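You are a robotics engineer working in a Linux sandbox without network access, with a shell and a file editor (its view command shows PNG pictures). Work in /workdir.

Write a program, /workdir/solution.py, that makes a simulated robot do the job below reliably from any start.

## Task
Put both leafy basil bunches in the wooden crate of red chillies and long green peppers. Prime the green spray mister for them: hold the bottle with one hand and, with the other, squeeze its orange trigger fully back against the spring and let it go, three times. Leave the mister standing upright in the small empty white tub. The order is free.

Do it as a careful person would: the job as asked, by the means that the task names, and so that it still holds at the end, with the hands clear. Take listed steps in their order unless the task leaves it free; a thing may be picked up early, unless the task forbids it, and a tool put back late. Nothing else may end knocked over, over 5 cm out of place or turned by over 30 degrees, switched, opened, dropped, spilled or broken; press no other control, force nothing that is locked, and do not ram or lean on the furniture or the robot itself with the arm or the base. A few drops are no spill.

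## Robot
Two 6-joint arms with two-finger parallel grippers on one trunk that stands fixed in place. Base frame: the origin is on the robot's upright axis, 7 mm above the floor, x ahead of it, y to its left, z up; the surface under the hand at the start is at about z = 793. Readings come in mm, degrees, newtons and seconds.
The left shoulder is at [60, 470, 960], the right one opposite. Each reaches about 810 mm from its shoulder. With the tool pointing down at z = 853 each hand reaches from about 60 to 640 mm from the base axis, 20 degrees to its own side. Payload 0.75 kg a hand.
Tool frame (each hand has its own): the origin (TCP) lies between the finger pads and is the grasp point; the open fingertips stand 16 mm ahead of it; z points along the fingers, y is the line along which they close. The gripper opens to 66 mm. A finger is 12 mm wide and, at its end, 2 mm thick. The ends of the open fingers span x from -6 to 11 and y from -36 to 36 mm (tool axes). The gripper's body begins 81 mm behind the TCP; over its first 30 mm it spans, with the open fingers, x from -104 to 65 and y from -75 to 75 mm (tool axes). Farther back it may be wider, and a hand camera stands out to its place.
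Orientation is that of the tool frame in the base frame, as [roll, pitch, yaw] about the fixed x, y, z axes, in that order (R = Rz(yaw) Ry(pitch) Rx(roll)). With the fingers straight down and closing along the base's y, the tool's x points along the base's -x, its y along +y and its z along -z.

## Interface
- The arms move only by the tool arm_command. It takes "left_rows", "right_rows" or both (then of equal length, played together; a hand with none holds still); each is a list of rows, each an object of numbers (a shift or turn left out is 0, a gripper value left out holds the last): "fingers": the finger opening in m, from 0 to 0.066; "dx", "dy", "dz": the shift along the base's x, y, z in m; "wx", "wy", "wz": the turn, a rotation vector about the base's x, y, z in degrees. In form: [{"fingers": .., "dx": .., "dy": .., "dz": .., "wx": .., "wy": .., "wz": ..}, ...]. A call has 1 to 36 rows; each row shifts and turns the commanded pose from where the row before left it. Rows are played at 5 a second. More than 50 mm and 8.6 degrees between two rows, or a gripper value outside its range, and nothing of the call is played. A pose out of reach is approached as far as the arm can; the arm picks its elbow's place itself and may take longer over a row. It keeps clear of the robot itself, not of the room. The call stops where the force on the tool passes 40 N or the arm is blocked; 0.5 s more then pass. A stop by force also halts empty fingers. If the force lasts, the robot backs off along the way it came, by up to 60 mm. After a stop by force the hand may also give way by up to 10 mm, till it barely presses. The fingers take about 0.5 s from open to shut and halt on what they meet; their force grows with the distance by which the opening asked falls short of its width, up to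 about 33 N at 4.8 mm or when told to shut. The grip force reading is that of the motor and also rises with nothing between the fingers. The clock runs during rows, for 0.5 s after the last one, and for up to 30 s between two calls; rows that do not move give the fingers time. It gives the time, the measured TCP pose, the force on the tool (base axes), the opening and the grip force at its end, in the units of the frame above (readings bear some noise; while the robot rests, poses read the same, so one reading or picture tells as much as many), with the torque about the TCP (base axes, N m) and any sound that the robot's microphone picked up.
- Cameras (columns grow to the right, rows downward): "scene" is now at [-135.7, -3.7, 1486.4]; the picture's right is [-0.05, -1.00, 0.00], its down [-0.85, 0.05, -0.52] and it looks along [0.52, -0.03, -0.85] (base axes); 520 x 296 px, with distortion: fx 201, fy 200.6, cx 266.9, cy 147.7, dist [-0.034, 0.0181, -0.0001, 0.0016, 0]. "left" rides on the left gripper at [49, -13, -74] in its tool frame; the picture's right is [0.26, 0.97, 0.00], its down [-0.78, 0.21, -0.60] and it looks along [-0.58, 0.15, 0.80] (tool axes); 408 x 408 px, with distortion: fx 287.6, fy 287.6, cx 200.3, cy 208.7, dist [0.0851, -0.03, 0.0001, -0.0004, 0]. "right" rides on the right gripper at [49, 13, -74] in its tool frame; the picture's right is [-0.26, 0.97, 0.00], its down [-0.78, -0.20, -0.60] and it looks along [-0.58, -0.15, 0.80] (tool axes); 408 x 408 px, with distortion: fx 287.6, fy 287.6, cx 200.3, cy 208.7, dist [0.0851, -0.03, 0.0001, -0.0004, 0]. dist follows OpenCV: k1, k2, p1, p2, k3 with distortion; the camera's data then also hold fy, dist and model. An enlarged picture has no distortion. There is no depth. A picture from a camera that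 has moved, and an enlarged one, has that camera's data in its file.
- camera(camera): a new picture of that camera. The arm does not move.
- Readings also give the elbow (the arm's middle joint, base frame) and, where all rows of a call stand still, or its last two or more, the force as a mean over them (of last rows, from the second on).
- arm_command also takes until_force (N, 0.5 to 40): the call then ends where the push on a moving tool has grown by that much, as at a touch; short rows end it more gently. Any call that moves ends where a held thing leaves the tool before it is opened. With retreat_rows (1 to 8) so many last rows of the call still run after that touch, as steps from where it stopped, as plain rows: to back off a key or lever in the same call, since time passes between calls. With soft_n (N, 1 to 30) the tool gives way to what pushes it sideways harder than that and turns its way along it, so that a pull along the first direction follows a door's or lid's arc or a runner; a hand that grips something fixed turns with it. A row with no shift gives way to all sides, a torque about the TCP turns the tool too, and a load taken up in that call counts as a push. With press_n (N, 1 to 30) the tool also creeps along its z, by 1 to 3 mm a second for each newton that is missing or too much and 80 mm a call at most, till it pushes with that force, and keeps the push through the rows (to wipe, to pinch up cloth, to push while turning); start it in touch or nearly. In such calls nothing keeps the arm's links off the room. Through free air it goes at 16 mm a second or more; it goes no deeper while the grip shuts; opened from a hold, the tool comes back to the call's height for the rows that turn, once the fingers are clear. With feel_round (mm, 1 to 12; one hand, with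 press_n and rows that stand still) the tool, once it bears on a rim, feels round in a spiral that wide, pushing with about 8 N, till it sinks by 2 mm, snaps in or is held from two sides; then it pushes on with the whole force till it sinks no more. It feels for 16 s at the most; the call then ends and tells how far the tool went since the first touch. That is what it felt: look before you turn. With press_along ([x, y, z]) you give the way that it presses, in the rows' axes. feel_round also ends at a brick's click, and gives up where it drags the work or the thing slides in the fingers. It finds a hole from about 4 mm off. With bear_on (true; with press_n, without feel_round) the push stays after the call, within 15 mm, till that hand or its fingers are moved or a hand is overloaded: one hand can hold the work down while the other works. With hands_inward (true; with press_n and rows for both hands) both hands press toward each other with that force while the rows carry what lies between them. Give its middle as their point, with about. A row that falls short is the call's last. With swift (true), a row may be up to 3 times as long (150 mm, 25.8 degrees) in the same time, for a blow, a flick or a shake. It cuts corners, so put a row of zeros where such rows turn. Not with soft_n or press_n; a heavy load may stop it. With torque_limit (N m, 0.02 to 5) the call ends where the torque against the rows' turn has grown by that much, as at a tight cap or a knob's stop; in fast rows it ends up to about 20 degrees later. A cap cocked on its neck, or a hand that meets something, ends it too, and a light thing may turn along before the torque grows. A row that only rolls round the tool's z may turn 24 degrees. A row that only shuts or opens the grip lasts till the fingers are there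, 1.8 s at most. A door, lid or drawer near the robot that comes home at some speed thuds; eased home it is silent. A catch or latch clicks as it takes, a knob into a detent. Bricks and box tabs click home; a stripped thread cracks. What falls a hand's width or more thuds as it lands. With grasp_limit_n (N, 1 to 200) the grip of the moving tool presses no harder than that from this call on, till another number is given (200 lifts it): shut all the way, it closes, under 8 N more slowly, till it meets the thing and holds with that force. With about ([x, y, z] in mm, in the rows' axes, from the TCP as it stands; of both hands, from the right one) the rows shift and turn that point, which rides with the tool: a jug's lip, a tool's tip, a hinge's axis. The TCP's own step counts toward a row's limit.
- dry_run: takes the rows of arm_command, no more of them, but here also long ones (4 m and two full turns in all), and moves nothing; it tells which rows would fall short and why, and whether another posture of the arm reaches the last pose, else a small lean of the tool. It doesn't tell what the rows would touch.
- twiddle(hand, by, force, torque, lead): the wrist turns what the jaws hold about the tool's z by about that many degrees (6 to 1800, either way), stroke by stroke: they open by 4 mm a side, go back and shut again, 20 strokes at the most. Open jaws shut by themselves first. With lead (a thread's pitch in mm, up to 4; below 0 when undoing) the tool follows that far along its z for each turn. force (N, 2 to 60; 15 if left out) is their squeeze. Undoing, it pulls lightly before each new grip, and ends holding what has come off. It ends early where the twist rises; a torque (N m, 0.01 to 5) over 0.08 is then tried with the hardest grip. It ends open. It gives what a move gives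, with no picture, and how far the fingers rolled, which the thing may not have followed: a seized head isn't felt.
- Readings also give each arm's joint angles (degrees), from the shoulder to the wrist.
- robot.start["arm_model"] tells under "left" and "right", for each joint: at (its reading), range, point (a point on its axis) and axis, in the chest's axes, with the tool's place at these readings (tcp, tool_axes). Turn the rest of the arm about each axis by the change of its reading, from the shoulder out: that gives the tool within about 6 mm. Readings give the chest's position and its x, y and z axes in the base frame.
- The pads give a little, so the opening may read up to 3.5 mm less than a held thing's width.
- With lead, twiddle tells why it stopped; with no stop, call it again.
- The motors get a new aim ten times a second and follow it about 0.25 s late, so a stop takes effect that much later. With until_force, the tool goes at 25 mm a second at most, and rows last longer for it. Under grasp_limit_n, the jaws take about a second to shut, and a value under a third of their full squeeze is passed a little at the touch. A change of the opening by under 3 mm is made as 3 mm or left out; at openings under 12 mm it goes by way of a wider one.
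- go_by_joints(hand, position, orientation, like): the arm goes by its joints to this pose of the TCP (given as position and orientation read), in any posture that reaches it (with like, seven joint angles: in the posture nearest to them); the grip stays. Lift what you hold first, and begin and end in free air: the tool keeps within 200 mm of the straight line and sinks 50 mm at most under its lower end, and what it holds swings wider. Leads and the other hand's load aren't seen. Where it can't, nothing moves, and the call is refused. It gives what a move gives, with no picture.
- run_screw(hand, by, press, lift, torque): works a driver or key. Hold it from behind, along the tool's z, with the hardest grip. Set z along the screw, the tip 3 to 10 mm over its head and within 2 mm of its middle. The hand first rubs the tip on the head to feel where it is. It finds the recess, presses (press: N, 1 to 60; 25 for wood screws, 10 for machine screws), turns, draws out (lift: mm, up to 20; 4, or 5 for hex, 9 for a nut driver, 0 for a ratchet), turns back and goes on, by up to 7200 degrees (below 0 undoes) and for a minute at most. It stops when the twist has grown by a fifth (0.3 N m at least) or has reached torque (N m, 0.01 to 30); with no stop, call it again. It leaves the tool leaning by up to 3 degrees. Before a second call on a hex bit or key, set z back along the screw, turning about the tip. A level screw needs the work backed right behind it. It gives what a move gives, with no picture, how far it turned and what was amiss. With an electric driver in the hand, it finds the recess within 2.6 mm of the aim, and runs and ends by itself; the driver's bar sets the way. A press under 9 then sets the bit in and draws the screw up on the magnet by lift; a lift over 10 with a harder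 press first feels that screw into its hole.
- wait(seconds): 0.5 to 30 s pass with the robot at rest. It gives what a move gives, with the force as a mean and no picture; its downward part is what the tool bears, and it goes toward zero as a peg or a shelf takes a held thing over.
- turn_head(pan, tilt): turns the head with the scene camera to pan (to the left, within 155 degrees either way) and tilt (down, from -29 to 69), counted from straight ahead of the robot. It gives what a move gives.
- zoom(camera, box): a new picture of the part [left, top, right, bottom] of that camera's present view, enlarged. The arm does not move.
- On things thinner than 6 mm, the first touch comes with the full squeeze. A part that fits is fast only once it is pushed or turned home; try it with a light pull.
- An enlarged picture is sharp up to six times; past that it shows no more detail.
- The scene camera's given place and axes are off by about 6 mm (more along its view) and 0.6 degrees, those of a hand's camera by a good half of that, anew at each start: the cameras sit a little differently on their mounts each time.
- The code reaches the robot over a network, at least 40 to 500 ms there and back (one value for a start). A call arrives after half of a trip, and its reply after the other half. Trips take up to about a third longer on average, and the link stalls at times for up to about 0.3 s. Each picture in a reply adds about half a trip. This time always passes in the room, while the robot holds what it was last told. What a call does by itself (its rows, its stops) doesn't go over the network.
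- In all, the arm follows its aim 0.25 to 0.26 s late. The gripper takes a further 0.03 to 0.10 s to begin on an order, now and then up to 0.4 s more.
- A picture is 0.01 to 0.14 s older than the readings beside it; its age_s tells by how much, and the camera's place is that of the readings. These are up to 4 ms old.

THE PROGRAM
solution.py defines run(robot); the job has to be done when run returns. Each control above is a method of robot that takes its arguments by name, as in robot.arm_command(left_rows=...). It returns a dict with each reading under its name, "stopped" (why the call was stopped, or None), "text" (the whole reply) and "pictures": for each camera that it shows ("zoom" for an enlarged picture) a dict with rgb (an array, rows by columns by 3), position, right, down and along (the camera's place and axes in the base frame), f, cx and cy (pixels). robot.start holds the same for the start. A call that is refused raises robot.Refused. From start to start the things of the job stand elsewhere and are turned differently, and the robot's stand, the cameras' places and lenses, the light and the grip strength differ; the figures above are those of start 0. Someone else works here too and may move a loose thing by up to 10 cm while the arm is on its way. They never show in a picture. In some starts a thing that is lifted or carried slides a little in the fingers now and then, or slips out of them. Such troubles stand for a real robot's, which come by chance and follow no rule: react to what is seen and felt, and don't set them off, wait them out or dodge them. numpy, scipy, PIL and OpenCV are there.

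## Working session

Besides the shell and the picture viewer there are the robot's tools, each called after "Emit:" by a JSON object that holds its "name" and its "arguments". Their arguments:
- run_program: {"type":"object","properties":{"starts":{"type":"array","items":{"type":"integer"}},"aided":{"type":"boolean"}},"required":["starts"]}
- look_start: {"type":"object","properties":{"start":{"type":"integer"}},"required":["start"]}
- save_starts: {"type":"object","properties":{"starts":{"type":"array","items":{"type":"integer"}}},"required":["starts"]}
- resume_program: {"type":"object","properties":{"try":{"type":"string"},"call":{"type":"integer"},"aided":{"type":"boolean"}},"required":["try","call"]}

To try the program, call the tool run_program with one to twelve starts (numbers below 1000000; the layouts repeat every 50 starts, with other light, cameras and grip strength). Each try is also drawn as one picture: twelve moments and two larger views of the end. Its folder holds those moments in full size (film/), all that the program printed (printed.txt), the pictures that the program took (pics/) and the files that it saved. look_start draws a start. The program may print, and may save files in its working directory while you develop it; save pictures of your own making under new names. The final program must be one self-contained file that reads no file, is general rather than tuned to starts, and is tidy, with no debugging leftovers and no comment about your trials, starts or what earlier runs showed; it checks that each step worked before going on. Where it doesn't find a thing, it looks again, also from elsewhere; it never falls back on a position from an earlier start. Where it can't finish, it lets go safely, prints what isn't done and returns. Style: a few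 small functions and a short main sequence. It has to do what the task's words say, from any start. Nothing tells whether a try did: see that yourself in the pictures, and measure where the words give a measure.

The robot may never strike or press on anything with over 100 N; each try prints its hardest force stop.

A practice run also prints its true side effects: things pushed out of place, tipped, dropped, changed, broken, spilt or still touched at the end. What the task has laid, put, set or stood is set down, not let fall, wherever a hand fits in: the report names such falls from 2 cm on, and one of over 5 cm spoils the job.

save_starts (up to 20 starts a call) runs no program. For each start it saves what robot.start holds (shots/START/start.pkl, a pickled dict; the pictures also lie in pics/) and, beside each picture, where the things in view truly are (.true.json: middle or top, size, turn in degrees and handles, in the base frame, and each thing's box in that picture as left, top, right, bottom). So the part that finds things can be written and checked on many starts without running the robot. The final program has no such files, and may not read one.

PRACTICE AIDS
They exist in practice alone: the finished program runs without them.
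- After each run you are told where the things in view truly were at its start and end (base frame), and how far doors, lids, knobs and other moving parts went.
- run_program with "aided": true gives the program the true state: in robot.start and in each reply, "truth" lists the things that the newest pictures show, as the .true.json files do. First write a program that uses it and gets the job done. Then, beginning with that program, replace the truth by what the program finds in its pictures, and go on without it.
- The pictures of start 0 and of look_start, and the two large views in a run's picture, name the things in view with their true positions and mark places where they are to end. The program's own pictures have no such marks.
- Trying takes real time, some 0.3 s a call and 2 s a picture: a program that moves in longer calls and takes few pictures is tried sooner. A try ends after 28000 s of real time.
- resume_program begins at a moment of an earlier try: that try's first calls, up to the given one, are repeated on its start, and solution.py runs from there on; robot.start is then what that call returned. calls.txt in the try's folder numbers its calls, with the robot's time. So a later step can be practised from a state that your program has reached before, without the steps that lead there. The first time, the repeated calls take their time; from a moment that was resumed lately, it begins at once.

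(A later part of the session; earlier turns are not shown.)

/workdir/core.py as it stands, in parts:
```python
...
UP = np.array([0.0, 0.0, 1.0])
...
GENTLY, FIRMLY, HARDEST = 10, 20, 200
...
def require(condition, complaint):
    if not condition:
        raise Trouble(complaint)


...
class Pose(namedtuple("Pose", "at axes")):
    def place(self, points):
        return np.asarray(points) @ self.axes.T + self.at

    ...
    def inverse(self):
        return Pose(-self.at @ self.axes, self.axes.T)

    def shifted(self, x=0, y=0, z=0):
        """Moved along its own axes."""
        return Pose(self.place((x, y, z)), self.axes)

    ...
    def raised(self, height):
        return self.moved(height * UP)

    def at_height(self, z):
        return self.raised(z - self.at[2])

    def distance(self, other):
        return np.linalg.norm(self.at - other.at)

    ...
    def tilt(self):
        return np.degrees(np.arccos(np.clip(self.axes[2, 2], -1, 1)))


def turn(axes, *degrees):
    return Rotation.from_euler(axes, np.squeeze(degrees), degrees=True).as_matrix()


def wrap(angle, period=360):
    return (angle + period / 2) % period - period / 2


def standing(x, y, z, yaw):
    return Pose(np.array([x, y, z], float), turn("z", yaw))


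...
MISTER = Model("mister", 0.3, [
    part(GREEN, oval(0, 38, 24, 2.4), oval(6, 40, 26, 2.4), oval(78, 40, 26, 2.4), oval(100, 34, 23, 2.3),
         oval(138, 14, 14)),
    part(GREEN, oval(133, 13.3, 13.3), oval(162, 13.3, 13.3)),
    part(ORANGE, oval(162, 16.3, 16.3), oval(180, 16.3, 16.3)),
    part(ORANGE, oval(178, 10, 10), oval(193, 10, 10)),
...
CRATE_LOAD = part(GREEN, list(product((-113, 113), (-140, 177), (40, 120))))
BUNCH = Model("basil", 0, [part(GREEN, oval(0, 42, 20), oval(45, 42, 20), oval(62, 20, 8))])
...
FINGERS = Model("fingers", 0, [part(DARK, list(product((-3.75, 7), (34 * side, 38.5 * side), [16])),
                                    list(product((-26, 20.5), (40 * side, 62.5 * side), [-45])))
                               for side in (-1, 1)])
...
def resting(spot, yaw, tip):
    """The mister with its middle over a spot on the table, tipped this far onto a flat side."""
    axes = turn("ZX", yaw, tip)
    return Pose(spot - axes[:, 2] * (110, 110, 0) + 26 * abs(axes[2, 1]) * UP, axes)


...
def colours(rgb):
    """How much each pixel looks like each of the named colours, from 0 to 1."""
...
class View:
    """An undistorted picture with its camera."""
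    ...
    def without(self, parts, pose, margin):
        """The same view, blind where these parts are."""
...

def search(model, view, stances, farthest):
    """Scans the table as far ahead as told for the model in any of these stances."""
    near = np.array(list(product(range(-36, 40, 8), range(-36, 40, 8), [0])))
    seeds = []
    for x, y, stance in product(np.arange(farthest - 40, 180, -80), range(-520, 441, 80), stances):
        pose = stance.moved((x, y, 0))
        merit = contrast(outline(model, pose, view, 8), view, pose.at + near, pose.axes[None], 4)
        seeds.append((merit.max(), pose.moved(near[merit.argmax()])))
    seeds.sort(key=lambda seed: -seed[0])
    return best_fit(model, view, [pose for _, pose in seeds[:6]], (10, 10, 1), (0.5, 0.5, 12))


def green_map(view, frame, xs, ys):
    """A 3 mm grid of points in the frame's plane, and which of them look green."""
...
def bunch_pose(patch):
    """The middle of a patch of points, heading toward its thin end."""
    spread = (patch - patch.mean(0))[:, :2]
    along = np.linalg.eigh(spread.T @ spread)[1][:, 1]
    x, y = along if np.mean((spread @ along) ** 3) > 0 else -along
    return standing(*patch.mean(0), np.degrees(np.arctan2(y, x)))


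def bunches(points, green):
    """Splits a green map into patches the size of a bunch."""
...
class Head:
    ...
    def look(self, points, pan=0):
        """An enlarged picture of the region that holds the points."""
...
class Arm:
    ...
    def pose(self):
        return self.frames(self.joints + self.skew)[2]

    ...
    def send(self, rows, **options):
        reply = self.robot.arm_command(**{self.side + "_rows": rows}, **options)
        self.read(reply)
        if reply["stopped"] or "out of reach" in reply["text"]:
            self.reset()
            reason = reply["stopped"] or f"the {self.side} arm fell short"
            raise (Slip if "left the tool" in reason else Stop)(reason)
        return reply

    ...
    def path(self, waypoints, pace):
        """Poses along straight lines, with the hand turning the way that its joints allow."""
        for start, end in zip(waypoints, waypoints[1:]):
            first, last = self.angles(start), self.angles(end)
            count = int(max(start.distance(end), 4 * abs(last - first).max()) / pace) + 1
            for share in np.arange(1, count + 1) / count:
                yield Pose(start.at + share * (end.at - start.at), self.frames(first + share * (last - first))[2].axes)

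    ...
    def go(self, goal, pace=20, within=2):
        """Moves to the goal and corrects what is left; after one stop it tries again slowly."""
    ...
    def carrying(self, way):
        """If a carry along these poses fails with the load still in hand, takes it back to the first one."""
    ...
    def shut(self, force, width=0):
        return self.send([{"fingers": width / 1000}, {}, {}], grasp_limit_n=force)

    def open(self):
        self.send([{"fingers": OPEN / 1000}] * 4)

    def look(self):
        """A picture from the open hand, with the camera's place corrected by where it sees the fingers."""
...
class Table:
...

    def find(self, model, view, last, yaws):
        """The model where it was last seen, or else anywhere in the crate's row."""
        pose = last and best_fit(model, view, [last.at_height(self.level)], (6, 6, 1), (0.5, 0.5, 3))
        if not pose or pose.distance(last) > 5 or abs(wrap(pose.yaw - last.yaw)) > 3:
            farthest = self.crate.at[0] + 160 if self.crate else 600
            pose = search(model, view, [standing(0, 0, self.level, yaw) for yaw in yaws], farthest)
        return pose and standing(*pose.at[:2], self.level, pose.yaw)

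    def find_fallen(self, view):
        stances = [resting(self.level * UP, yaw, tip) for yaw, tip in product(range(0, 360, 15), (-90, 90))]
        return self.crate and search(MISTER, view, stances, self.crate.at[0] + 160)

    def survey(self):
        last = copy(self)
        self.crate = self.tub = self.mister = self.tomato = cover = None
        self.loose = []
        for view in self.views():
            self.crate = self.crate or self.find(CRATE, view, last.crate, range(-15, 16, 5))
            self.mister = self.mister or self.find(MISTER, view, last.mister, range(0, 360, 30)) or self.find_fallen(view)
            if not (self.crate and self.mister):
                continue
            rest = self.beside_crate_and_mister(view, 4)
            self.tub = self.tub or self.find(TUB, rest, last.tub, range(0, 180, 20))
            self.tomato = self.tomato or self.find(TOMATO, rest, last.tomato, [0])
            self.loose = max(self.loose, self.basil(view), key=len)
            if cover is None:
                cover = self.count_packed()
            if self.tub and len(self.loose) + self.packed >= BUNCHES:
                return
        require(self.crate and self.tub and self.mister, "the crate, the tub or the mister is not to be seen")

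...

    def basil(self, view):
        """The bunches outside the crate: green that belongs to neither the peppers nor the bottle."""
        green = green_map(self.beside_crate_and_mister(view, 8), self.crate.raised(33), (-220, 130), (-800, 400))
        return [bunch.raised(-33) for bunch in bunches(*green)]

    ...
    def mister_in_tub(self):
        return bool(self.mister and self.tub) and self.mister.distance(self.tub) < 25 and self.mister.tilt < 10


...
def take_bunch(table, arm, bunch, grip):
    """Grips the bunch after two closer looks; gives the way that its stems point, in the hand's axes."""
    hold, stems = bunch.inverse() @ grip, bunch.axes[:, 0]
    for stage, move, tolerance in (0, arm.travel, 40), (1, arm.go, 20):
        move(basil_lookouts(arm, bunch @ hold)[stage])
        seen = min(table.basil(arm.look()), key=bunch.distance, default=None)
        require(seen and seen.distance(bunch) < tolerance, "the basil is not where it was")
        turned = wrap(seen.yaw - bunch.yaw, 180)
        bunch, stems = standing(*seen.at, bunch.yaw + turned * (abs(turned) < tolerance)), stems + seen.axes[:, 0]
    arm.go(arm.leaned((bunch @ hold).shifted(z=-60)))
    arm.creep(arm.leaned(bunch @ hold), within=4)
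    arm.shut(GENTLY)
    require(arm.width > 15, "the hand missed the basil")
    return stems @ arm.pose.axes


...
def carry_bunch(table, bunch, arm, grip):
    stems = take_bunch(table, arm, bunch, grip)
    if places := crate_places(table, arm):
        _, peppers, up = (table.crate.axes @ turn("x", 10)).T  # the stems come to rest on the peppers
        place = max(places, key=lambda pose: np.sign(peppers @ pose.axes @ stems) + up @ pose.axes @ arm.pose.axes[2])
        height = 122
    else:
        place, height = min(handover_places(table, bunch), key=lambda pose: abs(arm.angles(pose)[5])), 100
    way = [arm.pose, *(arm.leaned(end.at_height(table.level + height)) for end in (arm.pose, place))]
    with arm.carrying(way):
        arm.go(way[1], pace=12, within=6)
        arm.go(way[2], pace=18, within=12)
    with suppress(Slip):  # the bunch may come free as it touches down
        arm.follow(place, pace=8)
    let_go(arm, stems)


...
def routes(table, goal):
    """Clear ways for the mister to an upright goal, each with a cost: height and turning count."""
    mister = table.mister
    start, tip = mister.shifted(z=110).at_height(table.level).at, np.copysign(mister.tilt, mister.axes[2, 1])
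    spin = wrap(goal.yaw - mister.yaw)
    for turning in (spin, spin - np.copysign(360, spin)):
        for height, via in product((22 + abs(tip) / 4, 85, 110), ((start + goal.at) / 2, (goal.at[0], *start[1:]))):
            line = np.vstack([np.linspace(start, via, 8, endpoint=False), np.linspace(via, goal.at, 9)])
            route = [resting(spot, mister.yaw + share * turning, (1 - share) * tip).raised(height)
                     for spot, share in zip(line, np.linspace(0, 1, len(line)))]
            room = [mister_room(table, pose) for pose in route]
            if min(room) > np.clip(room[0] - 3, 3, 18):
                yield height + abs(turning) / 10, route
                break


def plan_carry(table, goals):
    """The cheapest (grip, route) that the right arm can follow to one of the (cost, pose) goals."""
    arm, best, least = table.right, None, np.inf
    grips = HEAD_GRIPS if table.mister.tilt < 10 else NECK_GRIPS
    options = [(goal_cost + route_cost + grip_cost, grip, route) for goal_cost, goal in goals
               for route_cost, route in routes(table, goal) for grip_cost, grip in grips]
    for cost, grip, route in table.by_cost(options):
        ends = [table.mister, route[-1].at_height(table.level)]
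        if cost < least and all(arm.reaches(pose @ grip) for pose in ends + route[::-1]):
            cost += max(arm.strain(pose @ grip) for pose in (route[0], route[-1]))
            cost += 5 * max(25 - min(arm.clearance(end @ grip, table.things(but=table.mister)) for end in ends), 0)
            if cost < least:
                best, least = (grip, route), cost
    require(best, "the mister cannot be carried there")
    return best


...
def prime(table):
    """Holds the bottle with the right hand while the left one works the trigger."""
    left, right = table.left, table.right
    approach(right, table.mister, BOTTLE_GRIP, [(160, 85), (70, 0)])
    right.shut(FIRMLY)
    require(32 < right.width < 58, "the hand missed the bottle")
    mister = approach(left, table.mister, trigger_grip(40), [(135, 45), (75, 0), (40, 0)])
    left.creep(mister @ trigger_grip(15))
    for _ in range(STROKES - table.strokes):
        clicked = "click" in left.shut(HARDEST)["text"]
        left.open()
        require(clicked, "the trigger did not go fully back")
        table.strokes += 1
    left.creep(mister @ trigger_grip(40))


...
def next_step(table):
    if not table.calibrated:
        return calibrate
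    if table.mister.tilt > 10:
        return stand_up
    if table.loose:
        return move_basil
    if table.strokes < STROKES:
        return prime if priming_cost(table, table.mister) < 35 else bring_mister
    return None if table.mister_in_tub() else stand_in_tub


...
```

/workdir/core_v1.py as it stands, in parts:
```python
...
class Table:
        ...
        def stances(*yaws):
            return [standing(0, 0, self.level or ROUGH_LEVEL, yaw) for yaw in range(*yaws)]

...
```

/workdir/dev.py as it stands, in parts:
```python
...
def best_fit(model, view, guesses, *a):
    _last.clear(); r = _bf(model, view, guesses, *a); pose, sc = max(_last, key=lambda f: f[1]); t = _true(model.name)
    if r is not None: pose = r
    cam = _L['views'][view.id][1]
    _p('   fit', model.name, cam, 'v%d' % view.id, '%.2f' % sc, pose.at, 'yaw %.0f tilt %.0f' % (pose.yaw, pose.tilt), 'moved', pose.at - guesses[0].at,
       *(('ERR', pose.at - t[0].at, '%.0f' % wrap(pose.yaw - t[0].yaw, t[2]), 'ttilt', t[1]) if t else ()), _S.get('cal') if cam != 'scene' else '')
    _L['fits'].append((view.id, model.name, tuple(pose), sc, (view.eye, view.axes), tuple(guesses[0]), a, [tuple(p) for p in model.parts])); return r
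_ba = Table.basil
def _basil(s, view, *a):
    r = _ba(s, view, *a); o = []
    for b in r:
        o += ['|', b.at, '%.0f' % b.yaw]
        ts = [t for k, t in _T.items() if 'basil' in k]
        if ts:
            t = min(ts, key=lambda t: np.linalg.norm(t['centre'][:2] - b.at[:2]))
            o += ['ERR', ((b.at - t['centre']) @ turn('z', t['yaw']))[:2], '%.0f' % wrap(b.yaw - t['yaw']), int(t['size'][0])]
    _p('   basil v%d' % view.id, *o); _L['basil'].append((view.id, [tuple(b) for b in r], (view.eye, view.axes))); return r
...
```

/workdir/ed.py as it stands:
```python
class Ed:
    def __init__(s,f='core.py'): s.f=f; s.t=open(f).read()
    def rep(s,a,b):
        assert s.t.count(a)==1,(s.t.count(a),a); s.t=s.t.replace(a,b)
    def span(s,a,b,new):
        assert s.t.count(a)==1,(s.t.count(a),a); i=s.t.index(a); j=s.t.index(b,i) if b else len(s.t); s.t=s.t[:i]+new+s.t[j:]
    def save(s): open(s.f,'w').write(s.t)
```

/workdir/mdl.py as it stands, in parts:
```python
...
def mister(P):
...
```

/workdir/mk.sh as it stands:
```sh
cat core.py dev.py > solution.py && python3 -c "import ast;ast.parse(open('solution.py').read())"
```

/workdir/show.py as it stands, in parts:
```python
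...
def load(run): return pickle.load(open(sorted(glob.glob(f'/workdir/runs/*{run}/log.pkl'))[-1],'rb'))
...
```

View /workdir/view/m.png

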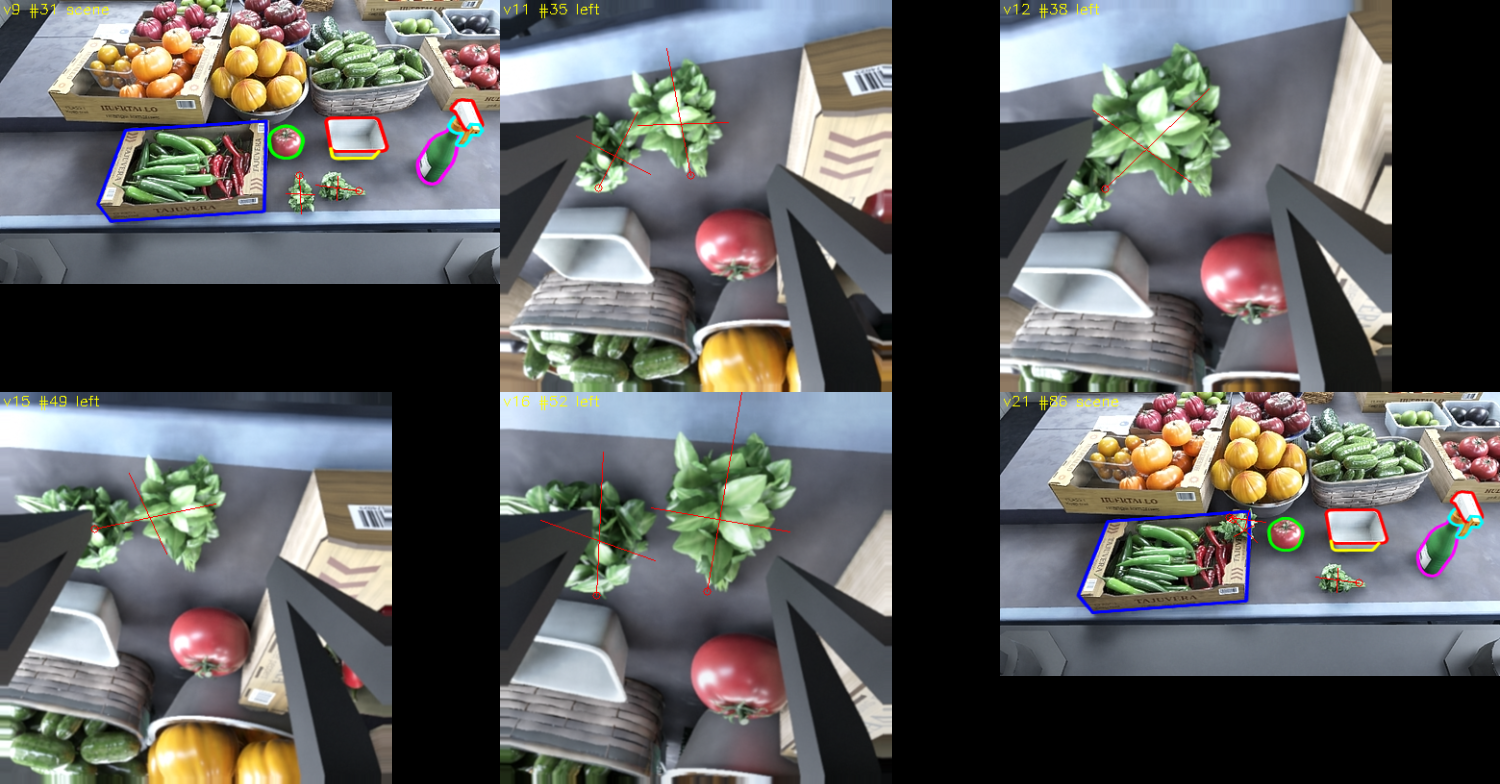

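```bash
cd /workdir && cat > tb3.py <<'E'
"""offline: hand-view basil finding on logged pictures"""
import pickle,glob,sys,os,types
from core import *
np.set_printoptions(precision=0,suppress=True,linewidth=200)
if not os.path.exists('hv.pkl'):
    D=[]
    for f in sorted(sum((glob.glob('runs/%s_*/log.pkl'%a) for a in ('025','037','038','043')),[])):
        L=pickle.load(open(f,'rb')); loose=None; stage=0
        for i,bs,eye in L['basil']:
            n,c,p,T=L['views'][i]
            if c=='scene':
                if bs: loose=[Pose(*b) for b in bs]
                stage=0; continue
            if any(x[0]==i for x in L['fits']) or stage>1: continue
            g=lambda name:[Pose(*x[2]) for x in L['fits'] if x[1]==name and x[0]<i and L['views'][x[0]][1]=='scene'][-1]
            v=View(p); v.eye,v.axes=eye; hand=Pose(*[m for m in L['moves'] if m[0]<n and m[1]==c][-1][4]); v=v.without(FINGERS.parts,hand,1)
            crate=g('crate'); crate=standing(*crate.at[:2],loose[0].at[2],crate.yaw)
            v=v.without([CRATE_LOAD],crate,8).without(MISTER.parts,g('mister'),8)
            true=[standing(*t['centre'][:2],crate.at[2],t['yaw']) for k,t in T.items() if 'basil' in k]
            aim=hand.shifted(x=-(40,25)[stage],z=(135,80)[stage]); stage+=1
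            target=min(loose,key=aim.distance)
            if target.distance(aim)>70: continue
            v.colours=v.colours[:1]; v.rgb=None
            D.append((f[5:-8]+' v%d'%i,v,crate,loose,target,true))
    pickle.dump(D,open('hv.pkl','wb'))
D=pickle.load(open('hv.pkl','rb'))
def gm(v,crate): return green_map(v,crate.raised(33),(-220,130),(-800,400))
def old(v,crate,loose,target): return bunches(*gm(v,crate))
def masked(v,crate,loose,target):
    for o in loose:
        if o is not target: v=v.without(BUNCH.parts,o,10)
    return bunches(*gm(v,crate))
def seeded(v,crate,loose,target):
    points,green=gm(v,crate); found=loose
    for length in (45, 55, 65, 75, 85, 85):
        reach = [np.linalg.norm(pose.inverse().place(points) / (length, 42, 1), axis=-1) for pose in found]
        patches = [points[green & (own < 1) & (own <= np.min(reach, axis=0))] for own in reach]
        found = [bunch_pose(patch) for patch in patches if len(patch)]
    return found
def nearer(v,crate,loose,target):
    points,green=gm(v,crate); d=lambda pose: np.linalg.norm(pose.inverse().place(points) / (60, 42, 1), axis=-1)
    return bunches(points,green&(d(target)<=np.min([d(o) for o in loose],axis=0)))
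for fn in old,masked,seeded,nearer:
    E=[];bad=[]
    for name,v,crate,loose,target,true in D:
        t=min(true,key=target.distance)
        if t.shifted(-20).distance(target)>30: continue
        s=min(fn(v,crate,loose,target),key=target.distance,default=None)
        if not s: bad.append(name+' none'); continue
        e=[*(t.inverse().place(s.at)[:2]+(20,0)),wrap(s.yaw-t.yaw,180)]; E.append(e)
        if abs(e[0])>15 or abs(e[1])>12 or abs(e[2])>18: bad.append(name+str(np.array(e)))
    print(fn.__name__,len(E),np.mean(E,0).round(1).tolist(),np.std(E,0).round(1).tolist(),len(bad),bad[:14])
E
python3 tb3.py
```

```text
old 250 [2.9, -0.7, -3.8] [4.8, 3.8, 8.8] 5 ['043_start123 v16[19.  4. -2.]', '043_start127 v12[ 10. -21. -56.]', '043_start127 v15[  6. -28. -71.]', '043_start139 v23[ 18.  -7. -51.]', '043_start139 v24[ 17.  -7. -54.]']
masked 250 [2.8, -0.6, -3.2] [4.8, 3.1, 7.1] 3 ['043_start123 v16[19.  4. -2.]', '043_start139 v23[ 18.  -7. -51.]', '043_start139 v24[ 17.  -7. -54.]']
seeded 0 nan nan 250 ['025_start0 v11 none', '025_start0 v15 none', '025_start0 v16 none', '025_start0 v19 none', '025_start0 v20 none', '025_start10 v11 none', '025_start10 v12 none', '025_start10 v15 none', '025_start10 v16 none', '025_start10 v19 none', '025_start10 v20 none', '025_start11 v11 none', '025_start11 v15 none', '025_start11 v16 none']
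nearer 250 [2.8, -0.6, -3.3] [4.7, 3.2, 7.0] 3 ['043_start123 v16[19.  4. -2.]', '043_start139 v23[ 18.  -7. -51.]', '043_start139 v24[ 17.  -7. -54.]']
numpy/_core/fromnumeric.py:3860: RuntimeWarning: Mean of empty slice.
  return _methods._mean(a, axis=axis, dtype=dtype,
numpy/_core/_methods.py:144: RuntimeWarning: invalid value encountered in scalar divide
  ret = ret.dtype.type(ret / rcount)
numpy/_core/_methods.py:222: RuntimeWarning: Degrees of freedom <= 0 for slice
  ret = _var(a, axis=axis, dtype=dtype, out=out, ddof=ddof,
numpy/_core/_methods.py:180: RuntimeWarning: invalid value encountered in divide
  arrmean = um.true_divide(arrmean, div, out=arrmean,
numpy/_core/_methods.py:214: RuntimeWarning: invalid value encountered in scalar divide
  ret = ret.dtype.type(ret / rcount)
```

```bash
cd /workdir && grep -B1 "!!.*left the tool" runs/0[1-4]*/trace.txt | grep held | sed 's/runs\///; s/\/trace.txt-//; s/\.\([] ]\)/\1/g; s/  */ /g' | cut -c1-130
```

```text
013_start1/trace.txt:[90 191s] !! [] stopped in row 15 (left hand): the held thing left the tool; the commanded pose is now the me
013_start1/trace.txt:[113 232s] !! [] stopped in row 4 (left hand): the held thing left the tool; the commanded pose is now the me
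013_start1/trace.txt:[133 269s] !! [] stopped in row 4 (left hand): the held thing left the tool; the commanded pose is now the me
013_start19/trace.txt:[861 1638s] !! [] stopped in row 8 (left hand): the held thing left the tool; the commanded pose is now the 
013_start19/trace.txt:[891 1688s] !! [] stopped in row 5 (left hand): the held thing left the tool; the commanded pose is now the 
013_start23/trace.txt:[67 143s] !! [] stopped in row 6 (right hand): the held thing left the tool; the commanded pose is now the m
013_start23/trace.txt:[88 181s] !! [] stopped in row 6 (right hand): the held thing left the tool; the commanded pose is now the m
013_start23/trace.txt:[111 224s] !! [] stopped in row 6 (right hand): the held thing left the tool; the commanded pose is now the 
013_start24/trace.txt:[77 165s] !! [] stopped in row 14 (left hand): the held thing left the tool; the commanded pose is now the m
013_start24/trace.txt:[149 292s] !! [] stopped in row 6 (left hand): the held thing left the tool; the commanded pose is now the m
013_start9/trace.txt:[85 178s] !! [] stopped in row 4 (left hand): the held thing left the tool; the commanded pose is now the mea
019_start1[75 173s] held basil [389 -6 831] [ 6 2 -3] tilt 0 foot 805.0 w 50.4
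019_start1/trace.txt:[75 173s] !! [] stopped in row 11 (right hand): the held thing left the tool; the commanded pose is now the m
019_start19[92 197s] held basil [324 137 871] [-26 1 -15] tilt 19 foot 839.0 w 50.2
019_start19/trace.txt:[92 197s] !! [] stopped in row 7 (left hand): the held thing left the tool; the commanded pose is now the me
019_start20[111 226s] held basil [297 175 879] [-15 -3 -0] tilt 21 foot 830.0 w 45.4
019_start20/trace.txt:[111 226s] !! [] stopped in row 8 (left hand): the held thing left the tool; the commanded pose is now the m
019_start23[46 103s] held basil [475 139 922] [ 63 -10 88] tilt 0 foot 790.0 w 29.8
019_start23/trace.txt:[46 103s] !! [] stopped in row 8 (left hand): the held thing left the tool; the commanded pose is now the me
019_start33[193 446s] held water [ 326 -81 1071] [-70 1 134] tilt 0 foot 807.0 w 0.0
019_start33/trace.txt:[193 446s] !! [] stopped in row 7 (right hand): the held thing left the tool; the commanded pose is now the 
025_start10[72 138s] held basil [383 -79 891] [-30 11 60] tilt 0 foot 794.0 w 36.0
025_start10/trace.txt:[72 138s] !! [] stopped in row 9 (left hand): the held thing left the tool; the commanded pose is now the me
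025_start10[100 183s] held basil [414 263 890] [-12 -13 32] tilt 25 foot 804.0 w 30.9
025_start10/trace.txt:[100 183s] !! [] stopped in row 6 (left hand): the held thing left the tool; the commanded pose is now the m
037_start18[43 93s] held basil [351 9 870] [10 -2 26] tilt 0 foot 807.0 w 27.1
037_start18/trace.txt:[43 93s] !! [] stopped in row 5 (left hand): the held thing left the tool; the commanded pose is now the mea
037_start22[186 385s] held water [ 295 -88 1096] [-255 -29 208] tilt 95 foot 788.0 w 0.0
037_start22/trace.txt:[186 385s] !! [] stopped in row 13 (right hand): the held thing left the tool; the commanded pose is now the
038_start72[189 392s] held water [ 289 -77 1063] [-42 -4 141] tilt 0 foot 804.0 w 0.0
038_start72/trace.txt:[189 392s] !! [] stopped in row 8 (right hand): the held thing left the tool; the commanded pose is now the 
040_start32[40 459s] held water [ 388 -326 894] [ 37 -20 71] tilt 95 foot 778.0 w 0.0
040_start32/trace.txt:[40 459s] !! [] stopped in row 11 (right hand): the held thing left the tool; the commanded pose is now the 
043_start119[44 93s] held basil [302 -33 883] [ 0 6 57] tilt 0 foot 791.0 w 29.8
043_start119/trace.txt:[44 93s] !! [] stopped in row 8 (left hand): the held thing left the tool; the commanded pose is now the me
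043_start124[104 202s] held water [ 453 -220 1045] [-21 -16 132] tilt 1 foot 799.0 w 0.0
043_start124/trace.txt:[104 202s] !! [] stopped in row 8 (right hand): the held thing left the tool; the commanded pose is now the
043_start139[88 165s] held basil [322 -68 924] [-57 -13 58] tilt 87 foot 798.0 w 27.0
043_start139/trace.txt:[88 165s] !! [] stopped in row 10 (left hand): the held thing left the tool; the commanded pose is now the 
```

```bash
cd /workdir && python3 - <<'E'
from ed import Ed
e=Ed()
e.rep('''        if reply["stopped"] or "out of reach" in reply["text"]:''','''        if reply["stopped"] or ("dx" in rows[0] and "out of reach" in reply["text"]):''')
e.rep('''        clicked = "click" in left.shut(HARDEST)["text"]
        left.open()
        require(clicked, "the trigger did not go fully back")
        table.strokes += 1
''','''        require("click" in left.shut(HARDEST)["text"], "the trigger did not go fully back")
        table.strokes += 1
        left.open()
''')
e.rep('''def search(model, view, stances, farthest):
    """Scans the table as far ahead as told for the model in any of these stances."""''','''def scan(model, view, stances, farthest):
    """The likeliest few poses of the model in any of these stances, on the table as far ahead as told."""''')
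e.rep('''    return best_fit(model, view, [pose for _, pose in seeds[:6]], (10, 10, 1), (0.5, 0.5, 12))''','''    return [pose for _, pose in seeds[:6]]''')
e.span('    def find(self, model, view, last, yaws):','    def survey','''    def find(self, model, view, last, yaws, tips=(0,)):
        """The model where it was last seen, or else anywhere in the crate's row."""
        pose = last and best_fit(model, view, [last.at_height(self.level)], (6, 6, 1), (0.5, 0.5, 3))
        if not pose or pose.distance(last) > 5 or abs(wrap(pose.yaw - last.yaw)) > 3:
            farthest, guesses = self.crate.at[0] + 160 if self.crate else 600, []
            for tip in tips:
                guesses += scan(model, view, [resting(self.level * UP, yaw, tip) for yaw in yaws], farthest)
            pose = best_fit(model, view, guesses, (10, 10, 1), (0.5, 0.5, 12))
        return standing(*pose.at[:2], self.level, pose.yaw) if pose and pose.upright else pose

    def find_mister(self, view, last):
        """After a trouble, or where it is not seen standing, the mister may also lie on either side."""
        upright = not self.troubles and self.find(MISTER, view, last, range(0, 360, 30))
        return upright or self.find(MISTER, view, None, range(0, 360, 15), (0, -90, 90))

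''')
e.rep('''            self.mister = self.mister or self.find(MISTER, view, last.mister, range(0, 360, 30)) or self.find_fallen(view)
''','''            self.mister = self.mister or self.find_mister(view, last.mister)
''')
e.rep('''        return np.degrees(np.arccos(np.clip(self.axes[2, 2], -1, 1)))
''','''        return np.degrees(np.arccos(np.clip(self.axes[2, 2], -1, 1)))

    @property
    def upright(self):
        return self.tilt < 10
''')
e.rep('self.mister.distance(self.tub) < 25 and self.mister.tilt < 10','self.mister.upright and self.mister.distance(self.tub) < 25')
e.rep('HEAD_GRIPS if table.mister.tilt < 10 else','HEAD_GRIPS if table.mister.upright else')
e.rep('    if table.mister.tilt > 10:','    if not table.mister.upright:')
e.rep('product((22 + abs(tip) / 4, 85, 110),','product((45, 98, 120),')
e.rep('''    hold, stems = bunch.inverse() @ grip, bunch.axes[:, 0]
''','''    hold, stems = bunch.inverse() @ grip, bunch.axes[:, 0]
    others = [other for other in table.loose if other is not bunch]
''')
e.rep('''        seen = min(table.basil(arm.look()), key=bunch.distance, default=None)
''','''        seen = min(table.basil(arm.look(), but=others), key=bunch.distance, default=None)
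''')
e.rep('''    def basil(self, view):
        """The bunches outside the crate: green that belongs to neither the peppers nor the bottle."""
''','''    def basil(self, view, but=()):
        """The bunches outside the crate: green that belongs to neither the peppers nor the bottle."""
        for known in but:
            view = view.without(BUNCH.parts, known, 10)
''')
e.rep('''    with arm.carrying(way):
        arm.go(way[1], pace=12, within=6)
''','''    with arm.carrying(way):
        gripped = arm.width
        arm.go(way[1], pace=12, within=6)
        require(arm.width > gripped - 6.5, "the basil has swung down in the hand")
''')
e.save()
d=Ed('dev.py')
d.rep('''def _basil(s, view, *a):
    r = _ba(s, view, *a); o = []''','''def _basil(s, view, *a, **k):
    r = _ba(s, view, *a, **k); o = []''')
d.save()
E
sh mk.sh; time python3 tm.py | cut -c1-150
```

```text
0  pcinf L0 h45 to [313. -90.] 90 b76/55 | 48 b118 30 b85 72 b68 pc0 | L15 h98 to [ 455. -172.] 88 b58/40
1  pcinf L0 h45 to [ 389. -102.] 90 b57/36 | 40 b104 71 b74 86 b57 pc0 | L30 h98 to [ 540. -250.] -6 b58/51
2  pcinf L0 h45 to [ 333. -105.] 90 b66/52 | 49 b116 88 b79 91 b60 pc0 | L45 h98 to [467. -88.] 87 b83/51
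3  pcinf L0 h45 to [350. -92.] 90 b67/47 | 51 b111 39 b82 79 b65 pc0 | L30 h98 to [ 507. -192.] 8 b67/57
4  pcinf L0 h45 to [320. -96.] 90 b74/51 | 49 b117 45 b83 81 b64 pc0 | L30 h98 to [ 463. -151.] 91 b70/43
5  pcinf L0 h45 to [ 397. -104.] 90 b60/38 | 49 b103 71 b73 91 b56 pc0 | L60 h98 to [532. -68.] 83 b84/48
6  pcinf L0 h45 to [301. -89.] 90 b96/54 | 45 b120 18 b86 53 b68 pc1 | L0 h98 to [ 440. -252.] 88 b39/44
7  pcinf L0 h45 to [317. -98.] 90 b91/57 | 26 b118 20 b83 54 b65 pc0 | L0 h98 to [ 441. -237.] 85 b43/46
8  pcinf L0 h45 to [319. -61.] 90 b75/40 | 26 b113 78 b92 91 b76 pc0 | L15 h98 to [ 445. -145.] 31 b45/41
9  pcinf L0 h45 to [338. -92.] 90 b79/47 | 51 b113 91 b82 94 b65 pc0 | L45 h98 to [ 505. -112.] 86 b80/43
10  pcinf L0 h45 to [ 363. -112.] 90 b59/50 | 49 b111 91 b75 91 b56 pc0 | L45 h98 to [506. -85.] 83 b80/43
11  pcinf L15 h45 to [397. -89.] 90 b47/50 | 49 b101 69 b77 91 b61 pc0 | L60 h98 to [528. -53.] 84 b81/44
12  pcinf L0 h45 to [353. -97.] 90 b77/49 | 49 b111 91 b80 91 b63 pc0 | L45 h98 to [495. -58.] 78 b81/46
13  pcinf L0 h45 to [344. -99.] 90 b57/49 | 49 b113 74 b80 91 b62 pc0 | L45 h98 to [ 480. -103.] 87 b81/50
14  pcinf L0 h45 to [ 366. -104.] 90 b44/43 | 43 b109 75 b76 87 b58 pc0 | L45 h98 to [ 502. -154.] 85 b76/51
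15  pcinf L0 h45 to [348. -90.] 90 b41/44 | 49 b111 91 b82 91 b65 pc0 | L60 h98 to [505. -28.] 1 b90/40
16  pcinf L0 h45 to [319. -91.] 90 b91/51 | 59 b117 21 b84 59 b67 pc0 | L0 h98 to [ 468. -321.] 84 b35/46
17  pcinf L0 h45 to [303. -80.] 90 b99/54 | 51 b118 12 b89 50 b71 pc8 | L0 h98 to [ 450. -235.] 91 b40/42
18  pcinf L0 h45 to [354. -98.] 90 b61/45 | 51 b111 54 b79 86 b62 pc0 | L45 h98 to [ 506. -133.] 94 b78/38
19  pcinf L0 h45 to [306. -93.] 90 b99/58 | 51 b120 27 b85 70 b67 pc0 | L15 h98 to [ 450. -170.] 90 b61/42
20  pcinf L0 h45 to [293. -95.] 90 b100/58 | 42 b122 24 b85 66 b66 pc0 | L0 h98 to [ 441. -230.] 71 b44/40
21  pcinf L0 h45 to [ 378. -106.] 90 b41/41 | 34 b107 78 b74 90 b56 pc0 | L45 h98 to [ 522. -182.] -20 b74/49
22  pcinf L0 h45 to [ 319. -113.] 90 b77/58 | 50 b119 25 b78 68 b59 pc0 | L15 h98 to [ 461. -188.] 91 b60/37
23  pcinf L15 h45 to [446. -86.] 90 b60/35 | 49 b90 54 b71 91 b56 pc0 | L60 h98 to [588. -78.] 2 b71/40
24  pcinf L15 h45 to [ 393. -138.] 90 b51/31 | 49 b107 91 b63 91 b41 pc9 | L60 h98 to [529. -88.] 87 b87/46
25  pcinf L0 h45 to [ 351. -107.] 90 b68/49 | 51 b113 91 b77 91 b59 pc0 | L60 h98 to [509. -53.] 86 b92/48
26  pcinf L0 h45 to [ 307. -118.] 90 b82/63 | 40 b122 20 b78 54 b58 pc0 | L0 h98 to [ 442. -283.] 87 b51/52
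27  pcinf L0 h45 to [285. -96.] 90 b92/59 | 51 b123 12 b85 50 b66 pc8 | L0 h98 to [ 433. -251.] 91 b46/47
28  pcinf L15 h45 to [405. -98.] 90 b65/50 | 49 b100 49 b74 91 b57 pc0 | L60 h98 to [539. -82.] 84 b80/45
29  pcinf L0 h45 to [ 336. -135.] 90 b92/61 | 34 b119 21 b70 62 b49 pc1 | L0 h98 to [ 476. -248.] 8 b48/32
30  pcinf L0 h45 to [355. -97.] 90 b75/44 | 41 b111 75 b79 87 b62 pc0 | L30 h98 to [ 489. -147.] 85 b64/37
31  pcinf L15 h45 to [329. -25.] 90 b79/49 | 24 b105 20 b100 62 b86 pc0 | L30 h98 to [ 458. -117.] 4 b56/49
32  pcinf L0 h45 to [ 333. -103.] 90 b66/55 | 42 b116 28 b80 72 b62 pc0 | L15 h98 to [ 470. -183.] 88 b58/37
33  pcinf L0 h45 to [328. -87.] 90 b80/47 | 51 b114 76 b85 97 b67 pc0 | L30 h98 to [ 485. -185.] 93 b67/41
34  pcinf L0 h45 to [ 286. -109.] 90 b97/62 | 51 b125 25 b81 68 b62 pc0 | L0 h98 to [ 446. -226.] 94 b49/37
35  pcinf L0 h45 to [ 352. -104.] 90 b73/48 | 49 b112 91 b78 91 b60 pc0 | L60 h98 to [478. -33.] 94 b91/45
36  pcinf L15 h45 to [373. -91.] 90 b44/54 | 49 b106 49 b79 91 b62 pc0 | L60 h98 to [509. -74.] 96 b85/38
37  pcinf L0 h45 to [344. -89.] 90 b70/47 | 49 b112 81 b83 91 b66 pc0 | L30 h98 to [ 480. -120.] 84 b67/39
38  pcinf L0 h45 to [ 355. -102.] 90 b64/46 | 49 b111 91 b78 91 b60 pc0 | L30 h98 to [ 493. -123.] 2 b65/36
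39  pcinf L0 h45 to [307. -95.] 90 b104/57 | 27 b120 14 b84 51 b66 pc4 | L0 h98 to [ 430. -259.] 95 b43/52
real	0m19.208s
user	0m19.256s
sys	0m0.166s
```

```bash
cd /workdir && cp core.py core_v6.py
```

```text
(no output)
```

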